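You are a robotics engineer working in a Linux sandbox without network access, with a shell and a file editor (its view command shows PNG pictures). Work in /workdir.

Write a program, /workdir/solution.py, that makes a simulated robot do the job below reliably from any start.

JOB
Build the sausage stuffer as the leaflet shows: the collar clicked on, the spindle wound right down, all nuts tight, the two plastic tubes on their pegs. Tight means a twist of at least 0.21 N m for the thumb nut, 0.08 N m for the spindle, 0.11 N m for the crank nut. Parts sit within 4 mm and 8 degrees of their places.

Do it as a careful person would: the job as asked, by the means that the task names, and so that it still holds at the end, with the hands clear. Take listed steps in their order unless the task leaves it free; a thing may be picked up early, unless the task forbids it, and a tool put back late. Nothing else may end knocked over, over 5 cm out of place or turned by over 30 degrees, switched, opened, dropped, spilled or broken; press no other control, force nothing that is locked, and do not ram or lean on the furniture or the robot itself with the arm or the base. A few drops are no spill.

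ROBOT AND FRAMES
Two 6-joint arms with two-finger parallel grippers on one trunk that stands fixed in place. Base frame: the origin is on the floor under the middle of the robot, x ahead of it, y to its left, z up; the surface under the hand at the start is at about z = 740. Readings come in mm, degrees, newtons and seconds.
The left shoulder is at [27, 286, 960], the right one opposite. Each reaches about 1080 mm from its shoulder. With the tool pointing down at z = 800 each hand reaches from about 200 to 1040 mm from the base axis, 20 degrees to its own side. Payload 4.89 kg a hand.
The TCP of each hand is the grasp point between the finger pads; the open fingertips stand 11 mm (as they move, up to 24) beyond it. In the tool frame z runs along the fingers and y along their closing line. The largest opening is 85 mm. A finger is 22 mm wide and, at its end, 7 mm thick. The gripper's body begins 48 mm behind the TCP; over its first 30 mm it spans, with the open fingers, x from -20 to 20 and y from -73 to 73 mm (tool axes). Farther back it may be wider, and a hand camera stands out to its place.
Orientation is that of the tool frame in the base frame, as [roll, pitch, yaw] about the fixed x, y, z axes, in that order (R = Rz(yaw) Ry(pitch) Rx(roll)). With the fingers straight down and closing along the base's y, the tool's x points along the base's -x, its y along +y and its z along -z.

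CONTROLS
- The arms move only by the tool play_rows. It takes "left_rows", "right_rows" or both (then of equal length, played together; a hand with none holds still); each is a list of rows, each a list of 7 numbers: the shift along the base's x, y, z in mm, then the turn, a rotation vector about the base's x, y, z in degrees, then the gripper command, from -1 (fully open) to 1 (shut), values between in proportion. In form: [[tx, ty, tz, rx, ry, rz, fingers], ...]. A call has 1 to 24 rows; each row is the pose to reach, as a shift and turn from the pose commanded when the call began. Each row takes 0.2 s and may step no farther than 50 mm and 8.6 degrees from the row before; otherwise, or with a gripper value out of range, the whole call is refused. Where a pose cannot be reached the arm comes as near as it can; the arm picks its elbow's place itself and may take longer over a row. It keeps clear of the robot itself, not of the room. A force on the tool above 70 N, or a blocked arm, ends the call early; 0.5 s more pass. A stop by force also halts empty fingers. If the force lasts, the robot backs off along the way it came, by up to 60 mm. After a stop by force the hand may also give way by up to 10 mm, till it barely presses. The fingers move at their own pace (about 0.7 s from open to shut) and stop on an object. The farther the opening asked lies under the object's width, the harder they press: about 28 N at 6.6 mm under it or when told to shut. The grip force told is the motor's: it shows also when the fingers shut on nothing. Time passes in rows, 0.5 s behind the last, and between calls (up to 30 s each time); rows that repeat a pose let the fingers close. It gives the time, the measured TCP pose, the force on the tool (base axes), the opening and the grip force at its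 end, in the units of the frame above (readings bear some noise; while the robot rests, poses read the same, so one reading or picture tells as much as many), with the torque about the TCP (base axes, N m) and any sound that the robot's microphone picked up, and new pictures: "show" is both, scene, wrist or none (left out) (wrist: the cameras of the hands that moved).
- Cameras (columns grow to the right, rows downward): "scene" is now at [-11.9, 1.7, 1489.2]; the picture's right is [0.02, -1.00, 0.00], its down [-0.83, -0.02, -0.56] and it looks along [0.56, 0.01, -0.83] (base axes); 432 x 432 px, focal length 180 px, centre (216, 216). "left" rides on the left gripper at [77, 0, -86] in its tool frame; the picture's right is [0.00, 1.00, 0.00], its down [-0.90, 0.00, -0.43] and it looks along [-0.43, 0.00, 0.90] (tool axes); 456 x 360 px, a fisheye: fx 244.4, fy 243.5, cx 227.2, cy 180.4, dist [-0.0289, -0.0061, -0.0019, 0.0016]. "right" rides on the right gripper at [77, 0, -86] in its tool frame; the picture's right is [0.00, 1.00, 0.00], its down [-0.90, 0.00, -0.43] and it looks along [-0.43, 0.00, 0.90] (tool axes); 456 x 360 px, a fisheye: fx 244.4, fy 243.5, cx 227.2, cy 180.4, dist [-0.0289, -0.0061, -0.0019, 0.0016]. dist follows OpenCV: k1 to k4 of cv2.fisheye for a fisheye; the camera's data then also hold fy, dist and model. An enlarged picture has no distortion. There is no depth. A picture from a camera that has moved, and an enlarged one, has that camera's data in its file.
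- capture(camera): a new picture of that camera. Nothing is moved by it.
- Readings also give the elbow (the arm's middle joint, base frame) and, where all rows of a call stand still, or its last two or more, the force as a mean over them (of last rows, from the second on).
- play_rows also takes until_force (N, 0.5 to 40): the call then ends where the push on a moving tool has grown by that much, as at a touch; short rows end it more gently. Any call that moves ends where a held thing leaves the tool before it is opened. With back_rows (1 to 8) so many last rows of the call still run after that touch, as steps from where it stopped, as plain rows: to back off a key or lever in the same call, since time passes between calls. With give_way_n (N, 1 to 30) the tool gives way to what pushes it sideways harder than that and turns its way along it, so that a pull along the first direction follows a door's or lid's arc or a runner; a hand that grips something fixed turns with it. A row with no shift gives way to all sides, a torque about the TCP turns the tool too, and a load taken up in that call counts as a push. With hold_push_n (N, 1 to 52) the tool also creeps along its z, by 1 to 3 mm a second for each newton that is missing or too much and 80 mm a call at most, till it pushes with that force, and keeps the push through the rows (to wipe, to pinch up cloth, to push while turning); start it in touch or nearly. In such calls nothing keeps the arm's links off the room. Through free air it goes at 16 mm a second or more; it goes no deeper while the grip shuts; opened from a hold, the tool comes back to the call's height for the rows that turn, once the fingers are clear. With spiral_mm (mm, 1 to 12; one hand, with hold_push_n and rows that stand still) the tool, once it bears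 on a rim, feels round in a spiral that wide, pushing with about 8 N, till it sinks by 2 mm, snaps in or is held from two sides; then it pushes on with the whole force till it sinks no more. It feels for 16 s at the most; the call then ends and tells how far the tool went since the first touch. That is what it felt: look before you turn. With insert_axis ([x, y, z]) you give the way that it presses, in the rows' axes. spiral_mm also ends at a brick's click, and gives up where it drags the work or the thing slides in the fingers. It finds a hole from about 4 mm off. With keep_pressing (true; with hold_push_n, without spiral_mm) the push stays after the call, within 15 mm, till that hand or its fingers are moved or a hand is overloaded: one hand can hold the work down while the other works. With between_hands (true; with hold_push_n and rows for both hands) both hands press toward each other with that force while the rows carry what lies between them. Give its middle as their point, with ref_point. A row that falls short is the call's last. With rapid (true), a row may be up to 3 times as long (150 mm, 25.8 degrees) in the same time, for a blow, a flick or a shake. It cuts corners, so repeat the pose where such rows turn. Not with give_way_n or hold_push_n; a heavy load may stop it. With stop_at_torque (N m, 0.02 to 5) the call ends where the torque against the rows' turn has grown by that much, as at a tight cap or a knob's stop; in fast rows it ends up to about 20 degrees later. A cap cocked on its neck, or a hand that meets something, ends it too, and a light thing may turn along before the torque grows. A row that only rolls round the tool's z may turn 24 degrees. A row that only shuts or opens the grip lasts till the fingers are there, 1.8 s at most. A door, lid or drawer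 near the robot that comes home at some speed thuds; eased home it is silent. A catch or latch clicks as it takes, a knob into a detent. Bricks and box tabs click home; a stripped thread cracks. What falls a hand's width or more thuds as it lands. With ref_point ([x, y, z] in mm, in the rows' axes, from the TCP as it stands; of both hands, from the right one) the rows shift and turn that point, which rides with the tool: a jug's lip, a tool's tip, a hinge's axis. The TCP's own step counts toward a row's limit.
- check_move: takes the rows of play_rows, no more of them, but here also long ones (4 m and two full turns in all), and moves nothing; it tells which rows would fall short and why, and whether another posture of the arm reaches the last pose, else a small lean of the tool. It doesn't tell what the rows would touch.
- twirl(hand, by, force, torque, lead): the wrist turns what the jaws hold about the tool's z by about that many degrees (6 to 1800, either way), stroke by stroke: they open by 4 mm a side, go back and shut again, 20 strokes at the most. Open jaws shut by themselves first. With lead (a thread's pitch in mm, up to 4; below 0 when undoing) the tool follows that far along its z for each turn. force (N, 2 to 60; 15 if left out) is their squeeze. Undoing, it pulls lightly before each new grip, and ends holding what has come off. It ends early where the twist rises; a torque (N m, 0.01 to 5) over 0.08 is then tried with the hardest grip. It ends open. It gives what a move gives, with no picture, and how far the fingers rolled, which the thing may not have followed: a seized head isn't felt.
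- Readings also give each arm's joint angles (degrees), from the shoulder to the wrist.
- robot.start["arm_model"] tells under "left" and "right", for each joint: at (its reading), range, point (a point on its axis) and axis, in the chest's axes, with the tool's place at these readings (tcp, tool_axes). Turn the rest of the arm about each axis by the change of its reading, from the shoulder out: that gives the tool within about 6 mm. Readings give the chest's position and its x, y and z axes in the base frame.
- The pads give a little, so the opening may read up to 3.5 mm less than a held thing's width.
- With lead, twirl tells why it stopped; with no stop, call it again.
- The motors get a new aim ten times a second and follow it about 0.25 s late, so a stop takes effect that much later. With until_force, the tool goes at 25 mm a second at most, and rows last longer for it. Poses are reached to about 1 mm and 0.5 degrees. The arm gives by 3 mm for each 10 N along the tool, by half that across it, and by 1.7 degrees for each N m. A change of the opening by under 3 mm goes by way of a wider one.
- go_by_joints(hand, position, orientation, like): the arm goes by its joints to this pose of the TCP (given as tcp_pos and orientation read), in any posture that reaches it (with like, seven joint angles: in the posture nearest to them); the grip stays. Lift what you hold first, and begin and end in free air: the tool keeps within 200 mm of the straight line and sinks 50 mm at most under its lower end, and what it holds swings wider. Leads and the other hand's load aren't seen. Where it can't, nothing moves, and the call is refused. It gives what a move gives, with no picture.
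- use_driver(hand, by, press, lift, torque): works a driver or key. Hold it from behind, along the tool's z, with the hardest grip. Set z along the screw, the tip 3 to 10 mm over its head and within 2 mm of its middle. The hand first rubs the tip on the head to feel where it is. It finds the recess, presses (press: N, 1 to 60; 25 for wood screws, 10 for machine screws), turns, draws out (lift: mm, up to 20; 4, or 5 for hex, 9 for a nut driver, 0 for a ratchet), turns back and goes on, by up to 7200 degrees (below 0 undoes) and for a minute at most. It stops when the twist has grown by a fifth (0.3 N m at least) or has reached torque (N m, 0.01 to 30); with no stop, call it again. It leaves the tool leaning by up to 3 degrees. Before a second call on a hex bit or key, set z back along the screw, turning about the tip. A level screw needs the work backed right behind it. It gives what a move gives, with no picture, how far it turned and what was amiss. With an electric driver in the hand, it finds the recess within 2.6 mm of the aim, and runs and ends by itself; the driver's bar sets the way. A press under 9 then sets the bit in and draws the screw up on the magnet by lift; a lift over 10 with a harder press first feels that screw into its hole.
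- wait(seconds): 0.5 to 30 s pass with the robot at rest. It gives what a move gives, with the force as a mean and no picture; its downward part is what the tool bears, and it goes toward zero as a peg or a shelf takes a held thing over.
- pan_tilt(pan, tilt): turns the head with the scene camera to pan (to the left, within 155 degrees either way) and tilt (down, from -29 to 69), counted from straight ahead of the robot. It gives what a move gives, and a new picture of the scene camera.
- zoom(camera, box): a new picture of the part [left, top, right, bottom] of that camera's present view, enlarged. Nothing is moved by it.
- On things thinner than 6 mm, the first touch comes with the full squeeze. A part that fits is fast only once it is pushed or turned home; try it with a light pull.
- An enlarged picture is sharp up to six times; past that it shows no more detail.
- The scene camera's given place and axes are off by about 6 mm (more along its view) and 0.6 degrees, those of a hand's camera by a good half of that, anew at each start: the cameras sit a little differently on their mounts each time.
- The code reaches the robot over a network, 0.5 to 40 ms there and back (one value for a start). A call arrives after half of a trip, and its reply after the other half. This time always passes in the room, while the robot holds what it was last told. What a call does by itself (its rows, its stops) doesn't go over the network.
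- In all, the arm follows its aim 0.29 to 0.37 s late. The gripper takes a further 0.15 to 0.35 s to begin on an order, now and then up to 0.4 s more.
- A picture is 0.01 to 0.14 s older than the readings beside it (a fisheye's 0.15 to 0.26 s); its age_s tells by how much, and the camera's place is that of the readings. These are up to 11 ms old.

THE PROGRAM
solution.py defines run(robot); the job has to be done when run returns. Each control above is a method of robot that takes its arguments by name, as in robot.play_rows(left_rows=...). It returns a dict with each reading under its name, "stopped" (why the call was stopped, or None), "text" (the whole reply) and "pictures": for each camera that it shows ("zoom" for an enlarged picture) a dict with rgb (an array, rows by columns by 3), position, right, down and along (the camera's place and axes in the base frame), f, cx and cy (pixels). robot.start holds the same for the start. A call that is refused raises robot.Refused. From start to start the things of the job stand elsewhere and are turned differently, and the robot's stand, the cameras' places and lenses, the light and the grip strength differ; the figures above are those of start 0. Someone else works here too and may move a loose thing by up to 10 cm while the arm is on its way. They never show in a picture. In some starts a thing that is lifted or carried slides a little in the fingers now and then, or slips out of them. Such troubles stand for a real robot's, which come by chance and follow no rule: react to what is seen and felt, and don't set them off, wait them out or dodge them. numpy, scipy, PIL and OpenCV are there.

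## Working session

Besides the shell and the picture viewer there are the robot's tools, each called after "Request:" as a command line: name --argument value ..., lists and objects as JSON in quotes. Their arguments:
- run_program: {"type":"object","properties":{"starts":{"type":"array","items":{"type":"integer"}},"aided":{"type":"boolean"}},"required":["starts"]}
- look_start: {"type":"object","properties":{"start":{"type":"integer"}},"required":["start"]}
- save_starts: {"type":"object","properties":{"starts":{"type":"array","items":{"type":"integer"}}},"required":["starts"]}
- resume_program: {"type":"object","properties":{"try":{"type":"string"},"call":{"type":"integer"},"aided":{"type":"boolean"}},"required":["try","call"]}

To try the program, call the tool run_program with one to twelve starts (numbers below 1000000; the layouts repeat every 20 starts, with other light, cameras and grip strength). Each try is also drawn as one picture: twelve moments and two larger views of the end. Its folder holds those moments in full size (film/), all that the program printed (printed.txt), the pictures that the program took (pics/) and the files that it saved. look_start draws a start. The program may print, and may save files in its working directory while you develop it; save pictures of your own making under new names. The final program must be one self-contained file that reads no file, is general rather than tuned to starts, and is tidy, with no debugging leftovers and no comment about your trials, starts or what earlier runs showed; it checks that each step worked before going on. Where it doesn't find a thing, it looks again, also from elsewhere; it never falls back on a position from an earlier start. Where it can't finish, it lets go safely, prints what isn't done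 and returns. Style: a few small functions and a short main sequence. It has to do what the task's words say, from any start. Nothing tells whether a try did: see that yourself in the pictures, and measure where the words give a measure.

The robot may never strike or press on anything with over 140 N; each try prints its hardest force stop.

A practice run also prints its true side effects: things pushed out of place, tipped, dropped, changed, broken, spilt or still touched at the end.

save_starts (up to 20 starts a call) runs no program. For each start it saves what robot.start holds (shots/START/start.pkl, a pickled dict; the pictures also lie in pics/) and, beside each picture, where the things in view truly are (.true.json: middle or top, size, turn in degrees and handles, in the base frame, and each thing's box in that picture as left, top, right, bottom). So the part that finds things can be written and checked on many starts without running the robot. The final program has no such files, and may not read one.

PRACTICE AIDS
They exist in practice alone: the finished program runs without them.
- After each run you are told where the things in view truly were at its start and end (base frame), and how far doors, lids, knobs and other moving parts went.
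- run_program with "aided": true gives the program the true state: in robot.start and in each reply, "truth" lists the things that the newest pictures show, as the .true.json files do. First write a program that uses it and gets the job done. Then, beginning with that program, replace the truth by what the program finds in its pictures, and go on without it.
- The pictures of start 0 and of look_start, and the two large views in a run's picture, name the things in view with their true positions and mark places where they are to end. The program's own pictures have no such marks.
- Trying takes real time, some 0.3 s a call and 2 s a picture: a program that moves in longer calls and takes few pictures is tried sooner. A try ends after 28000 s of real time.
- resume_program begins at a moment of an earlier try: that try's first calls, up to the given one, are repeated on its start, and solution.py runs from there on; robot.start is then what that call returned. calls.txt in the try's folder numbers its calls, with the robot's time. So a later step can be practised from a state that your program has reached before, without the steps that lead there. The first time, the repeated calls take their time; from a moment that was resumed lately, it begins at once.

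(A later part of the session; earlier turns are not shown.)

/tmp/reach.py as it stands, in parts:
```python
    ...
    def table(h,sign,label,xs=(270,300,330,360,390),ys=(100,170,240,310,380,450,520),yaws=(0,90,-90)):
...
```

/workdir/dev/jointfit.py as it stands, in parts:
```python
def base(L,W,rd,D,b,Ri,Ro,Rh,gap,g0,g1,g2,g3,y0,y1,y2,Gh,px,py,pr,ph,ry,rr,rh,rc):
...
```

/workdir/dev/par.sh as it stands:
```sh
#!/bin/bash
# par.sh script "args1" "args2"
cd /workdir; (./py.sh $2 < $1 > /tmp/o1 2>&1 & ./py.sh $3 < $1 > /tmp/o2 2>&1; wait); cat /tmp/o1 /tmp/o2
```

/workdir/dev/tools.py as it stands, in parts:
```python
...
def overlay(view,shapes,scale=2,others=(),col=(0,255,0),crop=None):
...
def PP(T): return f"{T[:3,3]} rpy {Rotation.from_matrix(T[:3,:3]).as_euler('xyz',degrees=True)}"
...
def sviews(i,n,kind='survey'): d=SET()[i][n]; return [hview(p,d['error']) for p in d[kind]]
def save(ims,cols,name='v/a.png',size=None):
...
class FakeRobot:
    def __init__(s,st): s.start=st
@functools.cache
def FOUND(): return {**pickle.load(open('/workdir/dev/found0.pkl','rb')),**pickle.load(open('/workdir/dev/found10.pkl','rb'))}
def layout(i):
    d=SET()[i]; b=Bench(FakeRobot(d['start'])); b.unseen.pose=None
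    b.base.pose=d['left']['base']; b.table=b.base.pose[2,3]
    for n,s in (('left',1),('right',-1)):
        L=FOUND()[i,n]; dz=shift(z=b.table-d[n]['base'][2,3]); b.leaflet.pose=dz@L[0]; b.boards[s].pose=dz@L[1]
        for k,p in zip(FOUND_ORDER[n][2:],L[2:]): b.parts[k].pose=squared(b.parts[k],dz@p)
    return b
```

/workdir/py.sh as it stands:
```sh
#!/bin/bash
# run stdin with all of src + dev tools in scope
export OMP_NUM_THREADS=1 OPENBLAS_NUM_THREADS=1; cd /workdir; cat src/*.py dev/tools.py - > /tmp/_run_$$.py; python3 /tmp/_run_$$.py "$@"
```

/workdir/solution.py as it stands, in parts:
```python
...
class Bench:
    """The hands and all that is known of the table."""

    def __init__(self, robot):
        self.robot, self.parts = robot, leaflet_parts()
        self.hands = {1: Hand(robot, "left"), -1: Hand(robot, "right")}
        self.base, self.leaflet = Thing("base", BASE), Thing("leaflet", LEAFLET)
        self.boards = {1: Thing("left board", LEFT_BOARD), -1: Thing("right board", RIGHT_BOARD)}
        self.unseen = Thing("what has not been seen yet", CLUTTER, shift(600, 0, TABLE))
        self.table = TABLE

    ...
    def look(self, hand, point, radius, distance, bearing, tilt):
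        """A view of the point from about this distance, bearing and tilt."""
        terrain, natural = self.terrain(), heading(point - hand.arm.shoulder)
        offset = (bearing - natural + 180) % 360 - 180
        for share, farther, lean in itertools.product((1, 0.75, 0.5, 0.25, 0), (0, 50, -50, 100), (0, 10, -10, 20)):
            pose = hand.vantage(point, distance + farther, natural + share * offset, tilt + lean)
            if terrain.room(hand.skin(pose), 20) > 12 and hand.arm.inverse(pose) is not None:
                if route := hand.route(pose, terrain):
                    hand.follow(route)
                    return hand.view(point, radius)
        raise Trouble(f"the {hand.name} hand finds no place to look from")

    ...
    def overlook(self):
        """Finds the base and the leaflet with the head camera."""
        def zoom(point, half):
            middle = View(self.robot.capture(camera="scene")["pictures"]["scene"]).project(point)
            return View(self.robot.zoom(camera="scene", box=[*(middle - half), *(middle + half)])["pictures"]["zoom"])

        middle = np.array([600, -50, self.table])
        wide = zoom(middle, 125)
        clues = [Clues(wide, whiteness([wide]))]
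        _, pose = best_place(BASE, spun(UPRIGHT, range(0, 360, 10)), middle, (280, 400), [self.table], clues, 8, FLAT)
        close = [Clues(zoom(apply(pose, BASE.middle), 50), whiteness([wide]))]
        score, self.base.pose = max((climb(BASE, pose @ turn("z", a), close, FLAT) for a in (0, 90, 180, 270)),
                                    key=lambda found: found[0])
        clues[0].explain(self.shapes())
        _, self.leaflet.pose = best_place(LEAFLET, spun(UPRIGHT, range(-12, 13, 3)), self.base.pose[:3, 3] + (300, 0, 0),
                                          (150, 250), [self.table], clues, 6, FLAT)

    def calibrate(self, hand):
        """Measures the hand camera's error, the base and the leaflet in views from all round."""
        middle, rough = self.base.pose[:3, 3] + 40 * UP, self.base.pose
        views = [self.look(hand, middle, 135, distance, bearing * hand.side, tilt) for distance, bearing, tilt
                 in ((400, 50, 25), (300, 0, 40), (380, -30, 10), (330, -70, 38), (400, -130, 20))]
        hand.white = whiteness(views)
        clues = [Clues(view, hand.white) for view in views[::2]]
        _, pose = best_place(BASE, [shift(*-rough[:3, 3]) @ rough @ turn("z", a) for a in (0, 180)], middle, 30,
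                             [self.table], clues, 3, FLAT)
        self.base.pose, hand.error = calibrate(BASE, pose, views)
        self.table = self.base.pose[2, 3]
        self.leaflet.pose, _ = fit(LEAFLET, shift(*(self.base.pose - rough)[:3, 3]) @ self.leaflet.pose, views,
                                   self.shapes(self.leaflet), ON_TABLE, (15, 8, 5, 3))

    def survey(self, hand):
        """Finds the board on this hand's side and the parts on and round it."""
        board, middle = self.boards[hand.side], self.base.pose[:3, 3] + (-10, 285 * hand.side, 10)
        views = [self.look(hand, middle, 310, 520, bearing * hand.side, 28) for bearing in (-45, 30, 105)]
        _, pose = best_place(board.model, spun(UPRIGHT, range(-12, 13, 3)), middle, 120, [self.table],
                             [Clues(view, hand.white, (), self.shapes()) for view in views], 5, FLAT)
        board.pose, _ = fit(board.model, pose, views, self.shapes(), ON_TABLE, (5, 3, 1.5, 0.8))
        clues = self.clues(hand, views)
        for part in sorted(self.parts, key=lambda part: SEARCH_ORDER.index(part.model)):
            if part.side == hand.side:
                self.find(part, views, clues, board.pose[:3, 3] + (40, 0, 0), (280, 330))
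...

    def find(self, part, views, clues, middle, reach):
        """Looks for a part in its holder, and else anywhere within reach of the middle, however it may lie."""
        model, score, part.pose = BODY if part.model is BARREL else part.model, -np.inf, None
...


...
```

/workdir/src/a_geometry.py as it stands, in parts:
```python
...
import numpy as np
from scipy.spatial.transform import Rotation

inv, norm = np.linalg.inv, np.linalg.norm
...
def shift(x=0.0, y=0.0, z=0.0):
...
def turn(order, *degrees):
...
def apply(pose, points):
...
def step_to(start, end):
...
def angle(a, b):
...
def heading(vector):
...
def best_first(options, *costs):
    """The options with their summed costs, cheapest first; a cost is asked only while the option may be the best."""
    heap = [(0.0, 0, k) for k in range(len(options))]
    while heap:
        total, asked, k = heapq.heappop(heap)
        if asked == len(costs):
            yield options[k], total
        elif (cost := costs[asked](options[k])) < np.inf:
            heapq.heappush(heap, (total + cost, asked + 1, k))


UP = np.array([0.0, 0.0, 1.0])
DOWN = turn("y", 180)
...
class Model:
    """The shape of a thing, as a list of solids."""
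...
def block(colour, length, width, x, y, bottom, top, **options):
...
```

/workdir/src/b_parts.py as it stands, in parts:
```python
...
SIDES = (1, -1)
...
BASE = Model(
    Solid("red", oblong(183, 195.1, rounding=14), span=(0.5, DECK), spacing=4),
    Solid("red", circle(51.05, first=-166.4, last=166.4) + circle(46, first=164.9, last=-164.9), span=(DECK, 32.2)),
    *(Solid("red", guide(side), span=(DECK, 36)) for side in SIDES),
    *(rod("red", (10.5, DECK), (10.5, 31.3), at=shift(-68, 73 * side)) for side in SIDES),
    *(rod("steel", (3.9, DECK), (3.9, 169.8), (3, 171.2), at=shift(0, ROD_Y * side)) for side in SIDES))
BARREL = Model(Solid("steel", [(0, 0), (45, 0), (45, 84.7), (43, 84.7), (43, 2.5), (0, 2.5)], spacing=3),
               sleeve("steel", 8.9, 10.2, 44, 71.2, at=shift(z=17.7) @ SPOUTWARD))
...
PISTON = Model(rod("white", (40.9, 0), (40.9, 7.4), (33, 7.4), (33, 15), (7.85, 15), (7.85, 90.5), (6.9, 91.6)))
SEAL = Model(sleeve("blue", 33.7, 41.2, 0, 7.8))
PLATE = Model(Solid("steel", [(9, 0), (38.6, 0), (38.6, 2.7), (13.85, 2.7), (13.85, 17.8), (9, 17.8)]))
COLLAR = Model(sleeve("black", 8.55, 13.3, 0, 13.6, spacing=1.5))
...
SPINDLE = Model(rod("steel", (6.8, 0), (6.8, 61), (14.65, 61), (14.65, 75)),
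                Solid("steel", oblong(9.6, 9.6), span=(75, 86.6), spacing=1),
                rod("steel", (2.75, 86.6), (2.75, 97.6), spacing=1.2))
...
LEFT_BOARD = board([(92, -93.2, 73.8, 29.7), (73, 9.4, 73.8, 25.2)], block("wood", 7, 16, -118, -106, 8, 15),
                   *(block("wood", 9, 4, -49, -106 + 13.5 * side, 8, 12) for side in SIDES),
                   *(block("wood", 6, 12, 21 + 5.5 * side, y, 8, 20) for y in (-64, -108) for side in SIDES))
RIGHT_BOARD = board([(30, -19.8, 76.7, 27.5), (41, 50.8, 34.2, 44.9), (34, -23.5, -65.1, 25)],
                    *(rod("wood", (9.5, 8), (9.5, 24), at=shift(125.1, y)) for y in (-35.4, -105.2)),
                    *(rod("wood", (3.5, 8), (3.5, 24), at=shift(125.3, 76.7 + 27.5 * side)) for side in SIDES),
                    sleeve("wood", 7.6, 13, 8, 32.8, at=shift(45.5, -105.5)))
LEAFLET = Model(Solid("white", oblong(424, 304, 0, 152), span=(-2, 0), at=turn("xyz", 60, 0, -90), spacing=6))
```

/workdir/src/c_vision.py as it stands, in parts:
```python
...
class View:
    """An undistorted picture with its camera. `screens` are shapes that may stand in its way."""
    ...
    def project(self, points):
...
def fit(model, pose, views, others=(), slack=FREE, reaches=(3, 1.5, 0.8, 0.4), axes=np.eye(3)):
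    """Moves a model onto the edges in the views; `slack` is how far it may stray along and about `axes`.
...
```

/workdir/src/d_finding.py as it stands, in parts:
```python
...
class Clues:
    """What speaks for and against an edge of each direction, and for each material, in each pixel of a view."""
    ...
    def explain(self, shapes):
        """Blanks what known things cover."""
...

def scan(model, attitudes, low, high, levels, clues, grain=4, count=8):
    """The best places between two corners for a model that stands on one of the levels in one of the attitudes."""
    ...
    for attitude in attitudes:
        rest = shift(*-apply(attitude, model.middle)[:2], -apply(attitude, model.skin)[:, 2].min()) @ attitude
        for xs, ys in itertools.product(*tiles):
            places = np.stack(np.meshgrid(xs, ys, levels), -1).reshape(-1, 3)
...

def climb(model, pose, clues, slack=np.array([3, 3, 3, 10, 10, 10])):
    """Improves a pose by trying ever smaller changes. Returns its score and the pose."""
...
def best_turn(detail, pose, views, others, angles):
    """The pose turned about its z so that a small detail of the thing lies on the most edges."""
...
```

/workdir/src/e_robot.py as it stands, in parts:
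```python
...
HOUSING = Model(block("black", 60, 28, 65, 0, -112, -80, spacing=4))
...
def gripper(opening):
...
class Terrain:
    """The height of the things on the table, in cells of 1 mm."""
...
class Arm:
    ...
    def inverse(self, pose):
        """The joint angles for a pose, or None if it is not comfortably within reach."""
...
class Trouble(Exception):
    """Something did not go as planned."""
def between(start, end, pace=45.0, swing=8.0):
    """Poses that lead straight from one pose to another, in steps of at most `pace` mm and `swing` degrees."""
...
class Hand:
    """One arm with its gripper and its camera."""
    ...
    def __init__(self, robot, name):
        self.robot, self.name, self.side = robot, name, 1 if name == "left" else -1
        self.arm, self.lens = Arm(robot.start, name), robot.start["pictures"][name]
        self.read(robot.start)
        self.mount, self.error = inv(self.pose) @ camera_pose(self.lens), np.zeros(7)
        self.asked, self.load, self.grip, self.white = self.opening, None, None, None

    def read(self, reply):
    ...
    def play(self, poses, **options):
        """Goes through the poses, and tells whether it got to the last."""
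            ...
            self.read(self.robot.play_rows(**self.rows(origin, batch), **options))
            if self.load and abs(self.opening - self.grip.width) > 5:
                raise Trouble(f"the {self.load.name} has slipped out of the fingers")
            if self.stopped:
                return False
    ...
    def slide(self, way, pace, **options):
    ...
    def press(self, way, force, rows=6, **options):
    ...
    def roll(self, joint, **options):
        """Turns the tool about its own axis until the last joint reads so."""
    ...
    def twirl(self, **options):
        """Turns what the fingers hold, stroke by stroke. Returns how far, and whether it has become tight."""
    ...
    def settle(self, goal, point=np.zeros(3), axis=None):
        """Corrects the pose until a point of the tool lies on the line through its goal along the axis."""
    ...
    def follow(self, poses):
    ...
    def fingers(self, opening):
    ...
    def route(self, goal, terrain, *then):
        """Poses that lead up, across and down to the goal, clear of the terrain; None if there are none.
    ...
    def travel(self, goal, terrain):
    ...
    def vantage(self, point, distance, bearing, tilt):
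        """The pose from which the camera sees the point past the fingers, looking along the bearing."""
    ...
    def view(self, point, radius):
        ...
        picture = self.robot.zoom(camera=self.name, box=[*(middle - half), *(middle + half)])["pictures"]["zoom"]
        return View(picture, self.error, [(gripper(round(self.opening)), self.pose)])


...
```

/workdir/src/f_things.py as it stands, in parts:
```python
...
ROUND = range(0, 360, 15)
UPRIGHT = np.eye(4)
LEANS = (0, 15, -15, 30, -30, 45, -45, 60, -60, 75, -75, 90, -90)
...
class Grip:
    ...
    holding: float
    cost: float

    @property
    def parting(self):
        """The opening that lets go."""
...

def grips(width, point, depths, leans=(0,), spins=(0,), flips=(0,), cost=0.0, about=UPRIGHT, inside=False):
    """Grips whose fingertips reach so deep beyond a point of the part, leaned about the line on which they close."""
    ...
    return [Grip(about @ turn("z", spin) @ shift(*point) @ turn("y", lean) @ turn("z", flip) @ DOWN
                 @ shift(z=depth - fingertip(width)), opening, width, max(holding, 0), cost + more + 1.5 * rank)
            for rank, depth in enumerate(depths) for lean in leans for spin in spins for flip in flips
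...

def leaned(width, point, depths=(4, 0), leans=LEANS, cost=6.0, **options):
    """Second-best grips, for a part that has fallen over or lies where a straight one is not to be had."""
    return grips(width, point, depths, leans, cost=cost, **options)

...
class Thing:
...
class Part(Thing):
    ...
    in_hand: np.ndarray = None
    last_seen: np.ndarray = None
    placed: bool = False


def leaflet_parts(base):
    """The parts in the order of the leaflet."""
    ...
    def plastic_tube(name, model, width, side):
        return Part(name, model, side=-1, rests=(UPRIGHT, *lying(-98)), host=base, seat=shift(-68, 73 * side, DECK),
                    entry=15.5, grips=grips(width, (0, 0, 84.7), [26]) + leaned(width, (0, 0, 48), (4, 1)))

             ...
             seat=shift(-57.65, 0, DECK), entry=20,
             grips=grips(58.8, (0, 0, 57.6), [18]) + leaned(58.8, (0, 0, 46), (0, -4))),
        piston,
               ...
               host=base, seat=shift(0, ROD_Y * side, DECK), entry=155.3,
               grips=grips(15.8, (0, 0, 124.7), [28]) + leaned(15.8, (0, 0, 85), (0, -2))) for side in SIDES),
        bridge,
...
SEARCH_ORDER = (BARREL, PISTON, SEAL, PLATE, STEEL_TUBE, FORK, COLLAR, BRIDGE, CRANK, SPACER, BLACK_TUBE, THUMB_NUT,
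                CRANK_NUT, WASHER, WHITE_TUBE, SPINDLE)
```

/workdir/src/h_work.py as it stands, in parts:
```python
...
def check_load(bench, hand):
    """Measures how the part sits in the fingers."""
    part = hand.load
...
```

```bash
cd /workdir; python3 - <<'EOF'
import re
def sub(f,a,b,n=1):
    s=open(f).read(); assert s.count(a)>=1,(f,a); open(f,'w').write(s.replace(a,b) if n==0 else s.replace(a,b,n))
sub('src/a_geometry.py','costs[asked](options[k])','costs[asked](*options[k])')
sub('src/a_geometry.py','from scipy.spatial.transform import Rotation','from scipy.spatial import KDTree\nfrom scipy.spatial.transform import Rotation')
f='src/e_robot.py'
sub(f,'''        self.asked, self.load, self.grip, self.white = self.opening, None, None, None
''','''        self.asked, self.white = self.opening, None
        self.load = self.grip = self.held = None
''')
sub(f,'''            if self.load and abs(self.opening - self.grip.width) > 5:
                raise Trouble(f"the {self.load.name} has slipped out of the fingers")
''','''            if self.load and abs(self.opening - self.held) > min(5, 0.6 * self.held):
                self.load.last_seen, self.load = self.pose @ self.load.in_hand, None
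                raise Trouble("it has slipped out of the fingers")
''')
sub(f,'''        return View(picture, self.error, [(gripper(round(self.opening)), self.pose)])
''','''        screens = [(gripper(round(self.opening)), self.pose)]
        if self.load:
            screens.append((self.load.model, self.pose @ self.load.in_hand))
        return View({**picture, "position": apply(self.pose, self.mount[:3, 3])}, self.error, screens)
''')
f='src/f_things.py'
sub(f,'''    cost: float

    @property''','''    cost: float
    firm: bool      # whether it will do for putting the part in

    @property''')
sub(f,'''def grips(width, point, depths, leans=(0,), spins=(0,), flips=(0,), cost=0.0, about=UPRIGHT, inside=False):''',
'''def grips(width, point, depths, leans=(0,), spins=(0,), flips=(0,), cost=0.0, firm=True, about=UPRIGHT, inside=False):''')
sub(f,'max(holding, 0), cost + more + 1.5 * rank)','max(holding, 0), cost + more + 1.5 * rank, firm)')
sub(f,'''def leaned(width, point, depths=(4, 0), leans=LEANS, cost=6.0, **options):''','''def leaned(width, point, depths=(4, 0), leans=LEANS, cost=6.0, firm=False, **options):''')
sub(f,'cost=cost, **options)','cost=cost, firm=firm, **options)')
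sub(f,'leaned(width, (0, 0, 48), (4, 1)))','leaned(width, (0, 0, 48), (4, 1), firm=True))')
sub(f,'leaned(15.8, (0, 0, 85), (0, -2))) for side in SIDES),','leaned(15.8, (0, 0, 85), (0, -2), firm=True))\n          for side in SIDES),')
sub(f,'leaned(58.8, (0, 0, 46), (0, -4))),','leaned(58.8, (0, 0, 46), (0, -4), firm=True)),')
sub(f,'''    last_seen: np.ndarray = None
    placed: bool = False
''','''    last_seen: np.ndarray = None
    fast: bool = False              # whether it has clicked or become tight
    placed: bool = False
''')
EOF
cat > src/g_bench.py <<'EOF'


# ---------------------------------------------------------------- what stands where

TABLE = 740.0
FLAT = np.array([3, 3, 0, 0, 0, 10])
ON_TABLE = np.array([30, 30, 0.01, 0.01, 0.01, 30])
CLUTTER = Model(block("white", 700, 1300, 0, 0, 135, 140, spacing=12))
BODY, SPOUT = (Model(solid) for solid in BARREL.solids)
SEEN = 0.3


def spun(rest, angles=ROUND):
    return [turn("z", a) @ rest for a in angles]


def best_place(model, attitudes, middle, reach, levels, clues, grain, slack):
    candidates = scan(model, attitudes, middle[:2] - reach, middle[:2] + reach, levels, clues, grain)
    return max((climb(model, pose, clues, slack) for pose in candidates), key=lambda found: found[0])


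def whiteness(views):
    return np.percentile(np.vstack([view.rgb[::4, ::4].reshape(-1, 3) for view in views]), 80, axis=0)


class Bench:
    """The hands and all that is known of the table."""

    def __init__(self, robot):
        self.robot, self.table = robot, TABLE
        self.hands = {1: Hand(robot, "left"), -1: Hand(robot, "right")}
        self.base, self.leaflet = Thing("base", BASE), Thing("leaflet", LEAFLET)
        self.boards = {1: Thing("left board", LEFT_BOARD), -1: Thing("right board", RIGHT_BOARD)}
        self.unseen = Thing("what has not been seen yet", CLUTTER, shift(600, 0, TABLE))
        self.parts = leaflet_parts(self.base)

    def shapes(self, *without):
        things = [self.base, self.leaflet, *self.boards.values(), *self.parts]
        return [(thing.model, thing.pose) for thing in things if thing.pose is not None and thing not in without]

    def terrain(self, *without):
        unseen = [] if self.unseen.pose is None else [(self.unseen.model, self.unseen.pose)]
        return Terrain(self.shapes(*without) + unseen, self.table)

    def park(self, hand):
        goal = shift(400, 520 * hand.side, self.table + 350) @ DOWN
        if norm(step_to(hand.pose, goal)) > 10:
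            hand.travel(goal, self.terrain())

    def use(self, side):
        self.park(self.hands[-side])
        return self.hands[side]

    def side_of(self, point, usual):
        """The side of the hand that works at a point: near the base, the usual one."""
        return 1 if point[1] - self.base.pose[1, 3] + 110 * usual > 0 else -1

    def holder(self):
        return next((hand for hand in self.hands.values() if hand.load), None)

    def look(self, hand, point, radius, distance, bearing, tilt):
        """A view of the point from about this distance, bearing and tilt."""
        terrain, natural = self.terrain(), heading(point - hand.arm.shoulder)
        offset = (bearing - natural + 180) % 360 - 180
        for share, farther, lean in itertools.product((1, 0.75, 0.5, 0.25, 0), (0, 50, -50, 100), (0, 10, -10, 20)):
            pose = hand.vantage(point, distance + farther, natural + share * offset, tilt + lean)
            if terrain.room(hand.skin(pose), 20) > 12 and hand.arm.inverse(pose) is not None:
                if route := hand.route(pose, terrain):
                    hand.follow(route)
                    return hand.view(point, radius)
        raise Trouble(f"the {hand.name} hand finds no place to look from")

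    def look_around(self, hand, point, radius, tilt, asides=(-45, 45)):
        """Views of what lies within the radius of the point, from several sides."""
        natural = heading(point - hand.arm.shoulder)
        return [self.look(hand, point, radius, 185 + radius, natural + aside, tilt)
                for aside in sorted(asides, reverse=bool(hand.joints[6] < 0))]

    def clues(self, hand, views, *without):
        grounds = [(thing.model, thing.pose) for thing in (self.base, *self.boards.values()) if thing.pose is not None]
        shapes = self.shapes(self.base, *self.boards.values(), *without) + [(Model(*BASE.solids[1:]), self.base.pose)]
        return [Clues(view, hand.white, grounds, shapes) for view in views]

    def overlook(self):
        """Finds the base and the leaflet with the head camera."""
        def zoom(point, half):
            middle = View(self.robot.capture(camera="scene")["pictures"]["scene"]).project(point)
            return View(self.robot.zoom(camera="scene", box=[*(middle - half), *(middle + half)])["pictures"]["zoom"])

        middle = np.array([600, -50, self.table])
        wide = zoom(middle, 125)
        clues = [Clues(wide, whiteness([wide]))]
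        _, pose = best_place(BASE, spun(UPRIGHT, range(0, 360, 10)), middle, (280, 400), [self.table], clues, 8, FLAT)
        close = [Clues(zoom(apply(pose, BASE.middle), 50), whiteness([wide]))]
        _, self.base.pose = max((climb(BASE, pose @ turn("z", a), close, FLAT) for a in (0, 90, 180, 270)),
                                key=lambda found: found[0])
        clues[0].explain(self.shapes())
        _, self.leaflet.pose = best_place(LEAFLET, spun(UPRIGHT, range(-12, 13, 3)), self.base.pose[:3, 3] + (300, 0, 0),
                                          (150, 250), [self.table], clues, 6, FLAT)

    def calibrate(self, hand):
        """Measures the hand camera's error, the base and the leaflet in views from all round."""
        middle, rough = self.base.pose[:3, 3] + 40 * UP, self.base.pose
        views = [self.look(hand, middle, 135, distance, bearing * hand.side, tilt) for distance, bearing, tilt
                 in ((400, 50, 25), (300, 0, 40), (380, -30, 10), (330, -70, 38), (400, -130, 20))]
        hand.white = whiteness(views)
        clues = [Clues(view, hand.white) for view in views[::2]]
        _, pose = best_place(BASE, [shift(*-rough[:3, 3]) @ rough @ turn("z", a) for a in (0, 180)], middle, 30,
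                             [self.table], clues, 3, FLAT)
        self.base.pose, hand.error = calibrate(BASE, pose, views)
        self.table = self.base.pose[2, 3]
        self.leaflet.pose, _ = fit(LEAFLET, shift(*(self.base.pose - rough)[:3, 3]) @ self.leaflet.pose, views,
                                   self.shapes(self.leaflet), ON_TABLE, (15, 8, 5, 3))

    def survey(self, hand):
        """Finds the board on this hand's side and the parts on and round it."""
        board, middle = self.boards[hand.side], self.base.pose[:3, 3] + (-10, 285 * hand.side, 10)
        views = [self.look(hand, middle, 310, 520, bearing * hand.side, 28) for bearing in (-45, 30, 105)]
        _, pose = best_place(board.model, spun(UPRIGHT, range(-12, 13, 3)), middle, 120, [self.table],
                             [Clues(view, hand.white, (), self.shapes()) for view in views], 5, FLAT)
        board.pose, _ = fit(board.model, pose, views, self.shapes(), ON_TABLE, (5, 3, 1.5, 0.8))
        clues = self.clues(hand, views)
        for part in sorted(self.parts, key=lambda part: SEARCH_ORDER.index(part.model)):
            if part.side == hand.side:
                home = None if part.home is None else board.pose @ part.home
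                self.find(part, views, clues, board.pose[:3, 3] + (40, 0, 0), (280, 330), home)
                for clue in clues:
                    clue.explain([(part.model, part.pose)])

    def find(self, part, views, clues, middle, reach, home=None):
        """Looks for a part in its holder, and else anywhere within reach of the middle, however it may lie."""
        model, score = BODY if part.model is BARREL else part.model, -np.inf
        if home is not None:
            score, pose = climb(model, home, clues, np.array([1, 1, 1, 2, 2, 2]))
        for rest in part.rests if score < 0.15 else ():
            if score < 1.9:
                same = rest is UPRIGHT and (model is BODY or part.turns is ROUND)
                span = 180 if rest is UPRIGHT and 180 in part.turns else 360
                attitudes = spun(rest, [0] if same else np.arange(0, span, min(15, 550 / model.radius)))
                found = best_place(model, attitudes, middle, reach, self.table + np.array([0, 8, 16]), clues,
                                   3 if same else 5, np.array([3, 3, 3, 10, 10, 10]))
                score, pose = found if found[0] > score else (score, pose)
        part.pose, _ = fit(model, pose, views, self.shapes(part), reaches=(2, 1.2, 0.8))
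        if model is BODY:
            part.pose = best_turn(SPOUT, part.pose, views, [*self.shapes(part), (BODY, part.pose)], range(0, 360, 4))

    def search(self, part, last_seen):
        """Finds one likely place for a lost part after another: near where it was, then all over the table."""
        regions = [(last_seen, 130), (self.boards[part.side].pose, 300), (self.base.pose, 200),
                   (self.boards[-part.side].pose, 300)]
        for pose, reach in regions:
            part.pose, middle = None, np.r_[pose[:2, 3], self.table + 10]
            hand = self.use(self.side_of(middle, part.side))
            views = self.look_around(hand, middle, reach + 20, 28, (-70, 0, 70))
            self.find(part, views, self.clues(hand, views), middle, reach)
            yield [part.pose]

    def measure(self, hand, part, views, guesses):
        """Fits the part to close views, starting from some guesses at its pose. Tells whether it is there."""
        others = self.shapes(part)
        fits = [fit(part.model, pose, views, others) for pose in guesses]
        if max(support for _, support in fits) < 0.5:
            _, pose = climb(part.model, guesses[0], self.clues(hand, views, part))
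            fits.append(fit(part.model, pose, views, others))
        pose, support = max(fits, key=lambda found: found[1])
        if support > SEEN:
            part.pose = pose
        return support > SEEN

    def follow_base(self, hand):
        """Finds the base anew, with all that has been built on it."""
        before, built = self.base.pose, [part for part in self.parts if part.placed]
        views = self.look_around(hand, before[:3, 3], 260, 28, (-70, 0, 70))
        clues = [Clues(view, hand.white) for view in views]
        _, pose = best_place(BASE, spun(shift(*-before[:3, 3]) @ before, range(-60, 61, 6)), before[:3, 3], 130,
                             [self.table], clues, 5, FLAT)
        shapes = [(part.model, pose @ inv(before) @ part.pose) for part in built]
        self.base.pose, _ = fit(BASE, pose, views, shapes, ON_TABLE)
        for part in built:
            part.pose = self.base.pose @ inv(before) @ part.pose
EOF
git -C /workdir status 2>/dev/null | head -1
cat > src/h_choosing.py <<'EOF'


# ---------------------------------------------------------------- choosing grips and places

MARGINS = (1, 2, 3, 5, 8, 12)


@dataclasses.dataclass(eq=False)
class Place:
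    """A pose for a part, the way out of it, and the heights at which the part enters it and is let go."""
    pose: np.ndarray
    out: np.ndarray
    entry: float
    drop: float
    cost: float = 0.0
    final: bool = True

    def above(self, height):
        return shift(*height * self.out) @ self.pose

    def height(self, pose):
        return (pose - self.pose)[:3, 3] @ self.out

    def misfit(self, pose):
        """How far a pose lies beside the way in (mm) and is tilted (degrees)."""
        return norm(np.cross((pose - self.pose)[:3, 3], self.out)), angle(pose[:3, 2], self.pose[:3, 2])


def seats(bench, part):
    """The part's place on the thing that guides it, in all the turns that leave it the same."""
    host, front = part.host, heading(bench.base.pose[:, 0])
    period = {BASE: 360, BARREL: 360, SPINDLE: 90}.get(host.model, 1)
    front += (heading(host.pose[:, 0]) - front + period / 2) % period - period / 2
    axis = apply(host.pose, (0, 0, host.model.middle[2]))
    seat = shift(*axis[:2], bench.table) @ turn("z", front) @ part.seat
    return [Place(seat @ turn("z", a), seat[:3, 2], part.entry, part.drop) for a in part.turns]


def free_spots(bench, part):
    """A few spots on the boards with room for the part, and how awkward each is."""
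    points = np.vstack([apply(pose, model.skin) for model, pose in bench.shapes(part)])
    standing = KDTree(points[points[:, 2] > bench.table + 10, :2])
    radius, found = part.model.radius, []
    grid = list(itertools.product(np.arange(radius - 150, 150 - radius, 8), np.arange(radius - 130, 130 - radius, 8), [8]))
    spots = np.vstack([apply(board.pose, grid) for board in bench.boards.values()])
    room = standing.query(spots[:, :2])[0] - radius
    costs = 3 * np.log(40 / room.clip(1, 40)) + (np.abs(spots[:, 0] - 560) - 120).clip(0) / 15
    costs += 3 * (part.side * (spots[:, 1] - bench.base.pose[1, 3]) < 0) + np.abs(spots[:, 1]) / 500
    for k in np.argsort(costs):
        if room[k] > 3 and len(found) < 3 and all(norm(spots[k] - spot) > 70 for spot, _ in found):
            found.append((spots[k], costs[k]))
    return found


def sidings(bench, part):
    """Places where the part can be put down for a while, to be out of the way or to be gripped anew."""
    places = []
    for (spot, cost), (rank, rest) in itertools.product(free_spots(bench, part), enumerate(part.rests)):
        flips = (0, 180) if 180 in part.turns and rest is not UPRIGHT else (0,)
        places += [Place(shift(*spot) @ attitude @ resting(part.model, rest) @ turn("z", flip), UP, 4, 0,
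                         10 + 8 * rank + cost, False) for attitude in spun(UPRIGHT) for flip in flips]
    return places


def leaning(tool):
    tilt = angle(tool[:3, 2], -UP)
    return (tilt / 40) ** 2 if tilt < 70 else np.inf


def crowding(terrain, tool, opening):
    """How close the gripper comes to anything beside it, at this pose and on the straight way to it: 0 at best."""
    skin = np.vstack([gripper(round(opening)).skin[::2], HOUSING.skin])
    points = apply(tool, skin) - np.outer(np.clip(-skin[:, 2] / 10, 0, 8), UP)
    if tool[2, 2] > -0.99:
        points = np.vstack([points - back * tool[:3, 2] for back in (0, 8, 20, 40)])
    margins = list(itertools.takewhile(lambda margin: terrain.room(points, margin) > 0.4, MARGINS))
    return 3 * np.log(MARGINS[-1] / margins[-1]) if margins else np.inf


def strain(hand, terrain, tool, way):
    """How little the arm likes a pose, and to back away from it by the way: 0 at best."""
    postures = [hand.arm.inverse(end) for end in (tool, shift(*way) @ tool)]
    if any(joints is None for joints in postures) or terrain.room(hand.arm.skin(postures[0]), 12) < 5:
        return np.inf
    return (postures[0][6] / 90) ** 2


def destinations(hand, terrain, grip, in_hand, places):
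    """The places, best first, for a part that is held so."""
    to_tool = inv(in_hand)
    return best_first([(place.above(place.drop) @ to_tool, place) for place in places if grip.firm or not place.final],
                      lambda tool, place: place.cost + leaning(tool),
                      lambda tool, place: crowding(terrain, tool, max(grip.width, grip.parting)),
                      lambda tool, place: strain(hand, terrain, tool, (place.entry - place.drop + 20) * place.out))


def approaches(hand, terrain, part, places):
    """The ways, best first, in which the hand can grip the part and bring it to one of the places."""
    @functools.cache
    def onward(grip):
        return next(destinations(hand, terrain, grip, inv(grip.pose), places), (None, np.inf))[1]

    twins = [part.pose @ turn("z", a) for a in part.turns]
    return best_first([(twin @ grip.pose, grip) for twin in twins for grip in part.grips],
                      lambda tool, grip: grip.cost + leaning(tool),
                      lambda tool, grip: onward(grip),
                      lambda tool, grip: crowding(terrain, tool, max(grip.opening, grip.width)),
                      lambda tool, grip: strain(hand, terrain, tool, 60 * UP))


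def squared(part):
    """The pose of a round part, turned about its axis so that its x points as far up as it can."""
    if part.turns is not ROUND:
        return part.pose
    return part.pose @ turn("z", heading(part.pose[2, :2] + 0.02 * part.pose[0, :2]))


def in_the_way(bench, part):
    """The loose parts that lie where this one has to pass to get into its place."""
    seat = seats(bench, part)[0]
    lane = KDTree(np.vstack([apply(seat.above(height), part.model.skin[::10]) for height in (0, seat.entry + 18)]))
    return [other for other in bench.parts if other is not part and not other.placed and other.pose is not None
            and lane.query(apply(other.pose, other.model.skin[::10]))[0].min() < 12]
EOF
rm src/h_work.py
cat > src/i_work.py <<'EOF'


# ---------------------------------------------------------------- taking and putting

TOUCH = 4.0
HELD = np.array([2, 0.5, 0.8, 0.7, 3, 2])
IN_BARREL = (PISTON, SEAL, PLATE, COLLAR)
SQUARE = Model(SPINDLE.solids[1])


def entered(part, pose, places):
    """The place, if any, on whose way in the part already is."""
    for place in sorted(places, key=lambda place: angle(place.pose[:3, 0], pose[:3, 0])):
        aside, tilt = place.misfit(pose)
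        if place.final and aside < 6 and tilt < 15 and -5 < place.height(pose) < place.entry - 2:
            return place
    return None


def locate(bench, part):
    """Measures the part from near by, and searches for it if it is not where it was. Returns the views."""
    seat, last_seen = seats(bench, part)[0], part.last_seen if part.pose is None else part.pose
    likely = [] if part.pose is None else [[part.pose]]
    if seat.misfit(last_seen)[0] < 30 and seat.height(last_seen) > -5:
        twin = min(seats(bench, part), key=lambda place: angle(place.pose[:3, 0], last_seen[:3, 0]))
        likely = [[twin.above(height) for height in np.unique([0, 4, 8, seat.drop])]]
    part.last_seen = last_seen
    for guesses in itertools.chain(likely, bench.search(part, last_seen)):
        part.pose, middle = guesses[0], apply(guesses[0], part.model.middle)
        sunk = part.model in IN_BARREL and seat.misfit(part.pose)[0] < 30
        hand = bench.use(bench.side_of(middle, part.side))
        hand.asked = max(hand.asked, 40)
        views = bench.look_around(hand, middle, part.model.radius + 18, *((18, (-60, 60)) if sunk else (32,)))
        if bench.measure(hand, part, views, guesses):
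            return views
    part.pose = None
    raise Trouble("it is nowhere to be seen")


def approach(bench, part, places):
    """Brings a hand to just short of the best grip on the part. Returns the hand, the grip and the tool's goal."""
    side, whole, part.pose = bench.side_of(part.pose[:3, 3], part.side), bench.terrain(), squared(part)
    for hand in map(bench.use, (side, -side)):
        for (tool, grip), _ in approaches(hand, bench.terrain(part), part, places):
            skin = gripper(round(grip.opening)).skin
            back = next((back for back in range(35, 200, 10) if whole.room(apply(tool @ shift(z=-back), skin), 5) > 8), 35)
            hand.asked = grip.opening
            if route := hand.route(tool @ shift(z=-back), whole, tool, shift(z=40) @ tool):
                hand.follow(route)
                part.pose = tool @ inv(grip.pose)
                return hand, grip, back
    raise Trouble("there is no room to grip it")


def take(bench, part, views, places):
    """Grips the part so that it can be brought to one of the places. Returns the hand that holds it."""
    hand, grip, back = approach(bench, part, places)
    view = hand.view(apply(part.pose, part.model.middle), part.model.radius + 15)
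    if fit(part.model, part.pose, [view], bench.shapes(part), HELD / 10, (1,))[1] < 0.6 * SEEN:
        raise Trouble("it has been moved")
    part.pose, _ = fit(part.model, part.pose, [*views, view], bench.shapes(part), reaches=(1.5, 0.8, 0.4))
    goal, grip.cost = part.pose @ grip.pose, grip.cost + 2
    before = goal @ shift(z=-back)
    if not hand.play([*between(hand.pose, before), *between(before, goal, 5)], until_force=TOUCH):
        raise Trouble("the fingers met something on the way to it")
    hand.fingers(grip.holding)
    if abs(hand.opening - grip.width) > min(4.5, 0.6 * grip.width):
        raise Trouble("the fingers missed it")
    offset = step_to(hand.pose, goal)[:3] @ hand.pose[:3, :3]
    part.in_hand, part.pose, grip.cost = shift(offset[0], 0, offset[2]) @ inv(grip.pose), None, grip.cost - 2
    hand.load, hand.grip, hand.held = part, grip, hand.opening
    return hand


def held_pose(hand):
    return hand.pose @ hand.load.in_hand


def check_load(bench, hand):
    """Measures how the part sits in the fingers."""
    part, pose = hand.load, held_pose(hand)
    view = hand.view(apply(pose, part.model.middle), part.model.radius + 12)
    view.screens.pop()
    options = dict(slack=HELD, axes=hand.pose[:3, :3], reaches=(2, 1, 0.6, 0.3))
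    fits = [fit(part.model, pose, [view], bench.shapes(), **options)]
    if fits[0][1] < 0.45:
        for x, z, lean in itertools.product((-4, 0, 4), (-2, 3, 8), (-10, 0, 10)):
            slid = hand.pose @ shift(x, 0, z) @ turn("y", lean) @ part.in_hand
            fits.append(fit(part.model, slid, [view], bench.shapes(), **options))
    pose, support = max(fits, key=lambda found: found[1] + 0.08 * (found is fits[0]))
    if support > SEEN:
        part.in_hand = inv(hand.pose) @ pose


def check_host(bench, hand):
    """Measures where the thing stands that is to guide the part in the hand."""
    host = hand.load.host
    view = hand.view(apply(host.pose, host.model.middle), host.model.radius + 10)
    pose, support = fit(host.model, host.pose, [view], bench.shapes(host), ON_TABLE * (1, 1, 1, 1, 1, 0.01))
    if support < 0.6 * SEEN or norm((pose - host.pose)[:3, 3]) > 4:
        bench.follow_base(hand)
        raise Trouble("the base has been moved")
    if host.model is PISTON:
        host.pose = pose


def hover(bench, hand, places):
    """Lifts the part and brings it to just short of the best of the places, which it returns."""
    part, terrain = hand.load, bench.terrain()
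    hand.follow(between(hand.pose, shift(z=30) @ hand.pose, 10))
    for (tool, place), _ in destinations(hand, terrain, hand.grip, part.in_hand, places):
        if route := hand.route(place.above(place.entry + 18) @ inv(part.in_hand), terrain, tool):
            break
    else:
        raise Trouble("there is no room to put it down")
    hand.follow(route)
    if place.final:
        check_host(bench, hand)
        place = min(seats(bench, part), key=lambda seat: norm(step_to(seat.pose, place.pose)))
    check_load(bench, hand)
    hand.settle(place.above(place.entry + 5) @ inv(part.in_hand), part.in_hand[:3, 3], place.out)
    return place


def feed(hand, place):
    """Feeds the part in, slowly at both ends of the way, and feels for the way where it bears on a rim."""
    def left(mark):
        return place.height(held_pose(hand)) - mark

    end = place.drop if place.drop else -2.5
    for mark, pace in ((place.entry - 4, 1.5), (place.drop + 5, 5), (end, 1.5)):
        for _ in range(3):
            if left(max(mark, end)) < 1 or hand.slide(-left(max(mark, end)) * place.out, pace, until_force=TOUCH):
                break
            if left(place.drop) < 3.5 or not place.final:
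                return
            hand.press(-place.out, 9, 2, spiral_mm=4)
        else:
            hand.slide(-left(place.entry + 10) * place.out, 10)
            raise Trouble("it does not go in")


def let_go(hand, place):
    part = hand.load
    part.pose, hand.load = place.pose, None
    hand.fingers(hand.grip.parting)


def withdraw(hand, way=35):
    hand.slide(-way * hand.pose[:3, 2], 12)


def click(hand):
    """Pushes the collar down with the fingertips, one on each side of the stem. Tells whether it clicked."""
    withdraw(hand, 14)
    hand.fingers(19)
    hand.slide(-12 * UP, 3, until_force=TOUCH)
    for force in (15, 30, 45):
        hand.press(-UP, force, 12)
        if "click" in hand.report:
            return True
    return False


def screw(hand, place):
    """Starts the thread and winds the part down until it is tight."""
    part = hand.load
    hand.roll(-165, hold_push_n=3)
    hand.roll(160, hold_push_n=3, stop_at_torque=0.05)
    height = place.height(held_pose(hand))
    let_go(hand, place)
    for _ in range(8):
        upright = turn("z", heading(hand.pose[:, 0]) + 180) @ DOWN
        hand.settle(shift(*apply(place.above(height), hand.grip.pose[:3, 3])) @ upright)
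        rolled, tight = hand.twirl(by=360 if part.pitch > 4 else 900, force=15, lead=min(part.pitch, 4),
                                   torque=part.torque)
        height = max(height - part.pitch * rolled / 360, 0)
        if tight:
            return True
    return False


def put(bench, hand, places):
    """Brings the part in the hand to one of the places and makes it fast there."""
    part = hand.load
    place = entered(part, held_pose(hand), places) or hover(bench, hand, places)
    feed(hand, place)
    if place.final and not place.drop:
        hand.press(-place.out, 10)
    if place.final and part.pitch:
        part.fast = screw(hand, place)
    else:
        let_go(hand, place)
        part.fast = place.final and (part.model is not COLLAR or click(hand))
    withdraw(hand)


def is_seated(bench, part, views):
    seat = seats(bench, part)[0]
    aside, tilt = seat.misfit(part.pose)
    if part.model is SPINDLE:
        part.pose = best_turn(SQUARE, part.pose, views, bench.shapes(), range(0, 90, 2))
    return aside < 3 and tilt < 6 and abs(seat.height(part.pose)) < 3


def recover(bench):
    """Frees the empty hands after a step has gone wrong."""
    for hand in bench.hands.values():
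        if not hand.load and bench.terrain().room(hand.skin(hand.pose), 8) < 20:
            hand.fingers(hand.opening + 7)
            withdraw(hand)


def install(bench, part):
    """Takes a part to its place, by way of a better spot if need be. Tells whether it sits there."""
    for _ in range(8):
        try:
            if not bench.holder():
                for other in in_the_way(bench, part):
                    put(bench, take(bench, other, locate(bench, other), sidings(bench, other)), sidings(bench, other))
                views = locate(bench, part)
                part.placed = is_seated(bench, part, views) and part.fast
                if part.placed:
                    return True
                take(bench, part, views, seats(bench, part) + sidings(bench, part))
            load = bench.holder().load
            put(bench, bench.holder(), (seats(bench, part) if load is part else []) + sidings(bench, load))
        except Trouble as trouble:
            print(f"Trouble with the {part.name}: {trouble}.")
            recover(bench)
    return False


def prepare(bench):
    for hand in bench.hands.values():
        bench.park(hand)
    bench.overlook()
    for side in SIDES:
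        bench.calibrate(bench.use(side))
        bench.survey(bench.use(side))
    bench.unseen.pose = None


def finish(bench):
    """Puts down what is still held and takes the hands clear."""
    if hand := bench.holder():
        put(bench, hand, sidings(bench, hand.load))
    for hand in bench.hands.values():
        bench.park(hand)


def run(robot):
    bench = Bench(robot)
    prepare(bench)
    for part in bench.parts:
        if not install(bench, part):
            break
    finish(bench)
    if missing := [part.name for part in bench.parts if not part.placed]:
        print("Not done:", ", ".join(missing))
EOF
python3 - <<'EOF'
def sub(f,a,b):
    s=open(f).read(); assert s.count(a)==1,(f,a); open(f,'w').write(s.replace(a,b))
sub('/workdir/src/d_finding.py','''def scan(model''','''def resting(model, attitude):
    """The pose of a model in this attitude with its middle over the origin and its lowest point at its level."""
    return shift(*-apply(attitude, model.middle)[:2], -apply(attitude, model.skin)[:, 2].min()) @ attitude


def scan(model''')
sub('/workdir/src/d_finding.py','''        rest = shift(*-apply(attitude, model.middle)[:2], -apply(attitude, model.skin)[:, 2].min()) @ attitude
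''','''        rest = resting(model, attitude)
''')
sub('/workdir/dev/tools.py','''b.parts[k].pose=squared(b.parts[k],dz@p)''','''b.parts[k].pose=dz@p@(shift(z=-4.7) if k in (12,13) else np.eye(4))''')
sub('/workdir/dev/tools.py','''    def __init__(s,st): s.start=st
''','''    Refused=KeyError
    def __init__(s,st): s.start=st
''')
EOF
cat > dev/t_plan.py <<'EOF'
def blocked(T):
    w=apply(T,(0,0,-250)); return w[0]<335 and 290<abs(w[1])<530 and T[2,3]<800
for i in eval(sys.argv[1]):
    b=layout(i); out=[]; t0=time.process_time()
    for k,part in enumerate(b.parts):
        jobs=[(o,False) for o in in_the_way(b,part)]+[(part,True)]
        for p,final in jobs:
          for rnd in range(4):
            t=time.process_time(); places=(seats(b,p) if final else [])+sidings(b,p); p.pose=squared(p); side=b.side_of(p.pose[:3,3],p.side); got=None
            for s in (side,-side):
                h=b.hands[s]; got=next(((T,g,c) for (T,g),c in approaches(h,b.terrain(p),p,places) if not blocked(T)),None)
                if got: break
            if not got: out.append(f'{k}:{p.name} NOGRIP'); p.pose=seats(b,p)[0].pose; break
            T,g,c=got; ter=b.terrain(p); cr=crowding(ter,T,max(g.opening,g.width))
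            (U,pl),c2=next(destinations(h,ter,g,inv(g.pose),places)); cr2=crowding(ter,U,max(g.width,g.parting)); p.pose=pl.pose
            m=lambda c:round(12/np.exp(c/3))
            if not pl.final or g.cost>=3 or m(cr)<3 or s!=p.side or time.process_time()-t>4 or len(sys.argv)>2:
                out.append(f"{k}:{p.name}{'' if s==p.side else ' OTHER'} g{g.cost:.1f} lean{angle(T[:3,2],-UP):.0f}>{angle(U[:3,2],-UP):.0f} room{m(cr)}>{m(cr2)} {'' if pl.final else 'ASIDE%.0f'%pl.cost} {time.process_time()-t:.0f}s")
            if pl.final or not final: break
        part.placed=True
    print(i,'cpu %.0f'%(time.process_time()-t0),'; '.join(out),flush=True)
EOF
./py.sh "[2]" v < dev/t_plan.py
```

```text
2 cpu 91 0:barrel g0.0 lean1>0 room12>12  0s; 1:steel tube g0.0 lean0>0 room12>12  1s; 2:fork g6.0 lean0>0 room12>8  0s; 3:piston g0.0 lean0>0 room12>12  1s; 4:seal g7.5 lean4>15 room12>12 ASIDE10 11s; 4:seal g0.0 lean0>0 room12>3  1s; 5:seal plate g0.0 lean1>0 room12>2  1s; 6:collar g0.0 lean2>0 room12>8  1s; 7:spacer g0.0 lean0>0 room12>5  1s; 8:spacer g0.0 lean0>0 room12>5  1s; 9:bridge g0.0 lean0>0 room12>12  0s; 10:washer g0.0 lean0>0 room12>8  1s; 11:washer g0.0 lean2>0 room12>8  1s; 12:thumb nut g6.0 lean10>15 room12>12 ASIDE12 19s; 12:thumb nut g0.0 lean0>0 room12>12  1s; 13:thumb nut g6.0 lean20>30 room12>12 ASIDE12 24s; 13:thumb nut g0.0 lean0>0 room12>12  1s; 14:spindle g0.0 lean3>0 room12>12  1s; 15:crank g1.5 lean16>0 room5>8  3s; 16:crank nut g6.0 lean15>15 room12>12 ASIDE12 18s; 16:crank nut g0.0 lean0>0 room12>12  1s; 17:white tube g0.0 lean1>0 room12>12  1s; 18:black tube g0.0 lean0>0 room12>12  1s
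```

```bash
cd /workdir; python3 - <<'EOF'
def sub(f,a,b):
    s=open(f).read(); assert s.count(a)==1,(f,a); open(f,'w').write(s.replace(a,b))
sub('src/a_geometry.py','''    heap = [(0.0, 0, k) for k in range(len(options))]
    while heap:
        total, asked, k = heapq.heappop(heap)
''','''    heap = [(0.0, 0.0, 0, k) for k in range(len(options))]
    while heap:
        _, total, asked, k = heapq.heappop(heap)
''')
sub('src/a_geometry.py','(total + cost, asked + 1, k))','(total + cost - 0.3 * asked, total + cost, asked + 1, k))')
sub('src/f_things.py','(0, 0, 57.6), [18])','(0, 0, 57.6), [12])')
EOF
dev/par.sh dev/t_plan.py "range(0,10)" "range(10,20)"
```

```text
0 cpu 30 4:seal g7.5 lean7>15 room12>12 ASIDE10 5s; 13:thumb nut g6.0 lean10>15 room8>12 ASIDE12 7s; 17:white tube NOGRIP
1 cpu 7 
2 cpu 33 4:seal g7.5 lean15>15 room12>12 ASIDE10 7s; 12:thumb nut g6.0 lean7>15 room12>12 ASIDE12 6s; 13:thumb nut g6.0 lean20>30 room12>12 ASIDE12 7s; 16:crank nut g6.0 lean13>15 room12>12 ASIDE12 6s
3 cpu 6 
4 cpu 46 1:crank g0.0 lean1>0 room12>12 ASIDE15 36s; 12:thumb nut g6.0 lean10>15 room12>12 ASIDE12 5s; 15:crank OTHER g0.0 lean0>0 room12>8  0s
5 cpu 9 16:crank nut g6.0 lean6>15 room12>12 ASIDE10 4s
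6 cpu 14 4:seal g7.5 lean1>15 room12>12 ASIDE10 4s; 16:crank nut g6.0 lean16>15 room12>12 ASIDE12 5s
7 cpu 13 6:collar g6.0 lean13>15 room12>12 ASIDE10 5s; 9:bridge NOGRIP; 15:crank g0.0 lean2>0 room2>8  2s
8 cpu 131 4:seal g6.0 lean8>0 room12>12 ASIDE11 4s; 15:crank g7.5 lean28>30 room12>12 ASIDE14 121s; 15:crank OTHER g0.0 lean0>0 room12>8  0s
9 cpu 19 16:crank nut g6.0 lean1>30 room12>12 ASIDE10 7s; 18:black tube g6.0 lean39>60 room12>12  3s
10 cpu 14 18:black tube g7.5 lean52>45 room12>12  4s
11 cpu 21 1:thumb nut g0.0 lean4>0 room12>12 ASIDE11 4s; 18:black tube g6.0 lean6>8 room12>12 ASIDE19 6s; 18:black tube g6.0 lean38>60 room12>12  3s
12 cpu 29 4:seal g6.0 lean17>0 room12>12 ASIDE10 6s; 15:crank g0.0 lean2>0 room1>8  3s; 17:white tube g7.5 lean39>60 room12>12  5s; 18:black tube g6.0 lean29>30 room12>8  3s
13 cpu 78 4:seal g7.5 lean8>15 room12>12 ASIDE10 7s; 15:crank g9.0 lean3>0 room12>12 ASIDE14 58s; 15:crank OTHER g0.0 lean0>0 room12>8  0s; 16:crank nut g6.0 lean20>15 room12>12 ASIDE12 4s; 18:black tube g7.5 lean38>60 room12>12  3s
14 cpu 19 15:crank g9.0 lean29>60 room5>12 ASIDE13 14s
15 cpu 5 
16 cpu 10 6:collar g6.0 lean8>15 room8>12 ASIDE10 4s
17 cpu 13 4:seal g7.5 lean33>30 room12>1 ASIDE12 7s
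18 cpu 21 15:crank g10.5 lean28>60 room5>12 ASIDE12 13s; 18:black tube g7.5 lean39>60 room12>12  2s
19 cpu 8 16:crank nut g6.0 lean19>15 room12>12 ASIDE12 3s
```

```bash
cd /workdir; ./py.sh <<'EOF'
ims=[]
for i,k in ((0,17),(7,9),(8,15),(13,15),(7,15),(12,15),(17,4),(14,15),(18,15)):
    b=layout(i); p=b.parts[k]; print(i,p.name,PP(p.pose),'base',b.base.pose[:3,3])
    n='left' if p.side==1 else 'right'
    for v in sviews(i,n)[:3:2]:
        c=v.project(apply(p.pose,p.model.middle)); im=overlay(v,[(p.model,p.pose)],scale=3)
        im=cv2.getRectSubPix(im,(400,400),(float(c[0]*3),float(c[1]*3))); cv2.putText(im,str(i),(5,20),0,.7,(255,255,0),2); ims.append(im)
save(ims,6,size=(270,270))
EOF
```

```text
0 white tube [ 616.97 -339.1   756.02] rpy [-137.5    86.9  -126.35] base [439.36 -37.74 738.64]
7 bridge [ 654.13 -417.02  738.72] rpy [ 0.12  1.22 91.25] base [579.22  19.48 738.69]
8 crank [ 299.88 -396.33  742.67] rpy [-10.85  -3.45  68.09] base [530.03  21.18 738.99]
13 crank [ 662.73 -442.61  739.85] rpy [-2.64  1.69 66.76] base [499.21 -35.9  738.14]
7 crank [ 749.63 -333.82  739.91] rpy [-1.17  1.24 81.23] base [579.22  19.48 738.69]
12 crank [ 712.33 -493.22  738.98] rpy [ -1.99   0.23 -55.65] base [482.65 -77.15 738.38]
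17 seal [323.42 379.59 748.61] rpy [ -2.86 -14.38  17.78] base [520.92  29.44 738.59]
14 crank [ 485.55 -574.98  757.7 ] rpy [88.87  3.49 10.73] base [ 565.03 -162.99  738.47]
18 crank [ 565.95 -410.42  758.51] rpy [-88.07   3.5  -20.27] base [ 669.15 -137.11  738.63]
```

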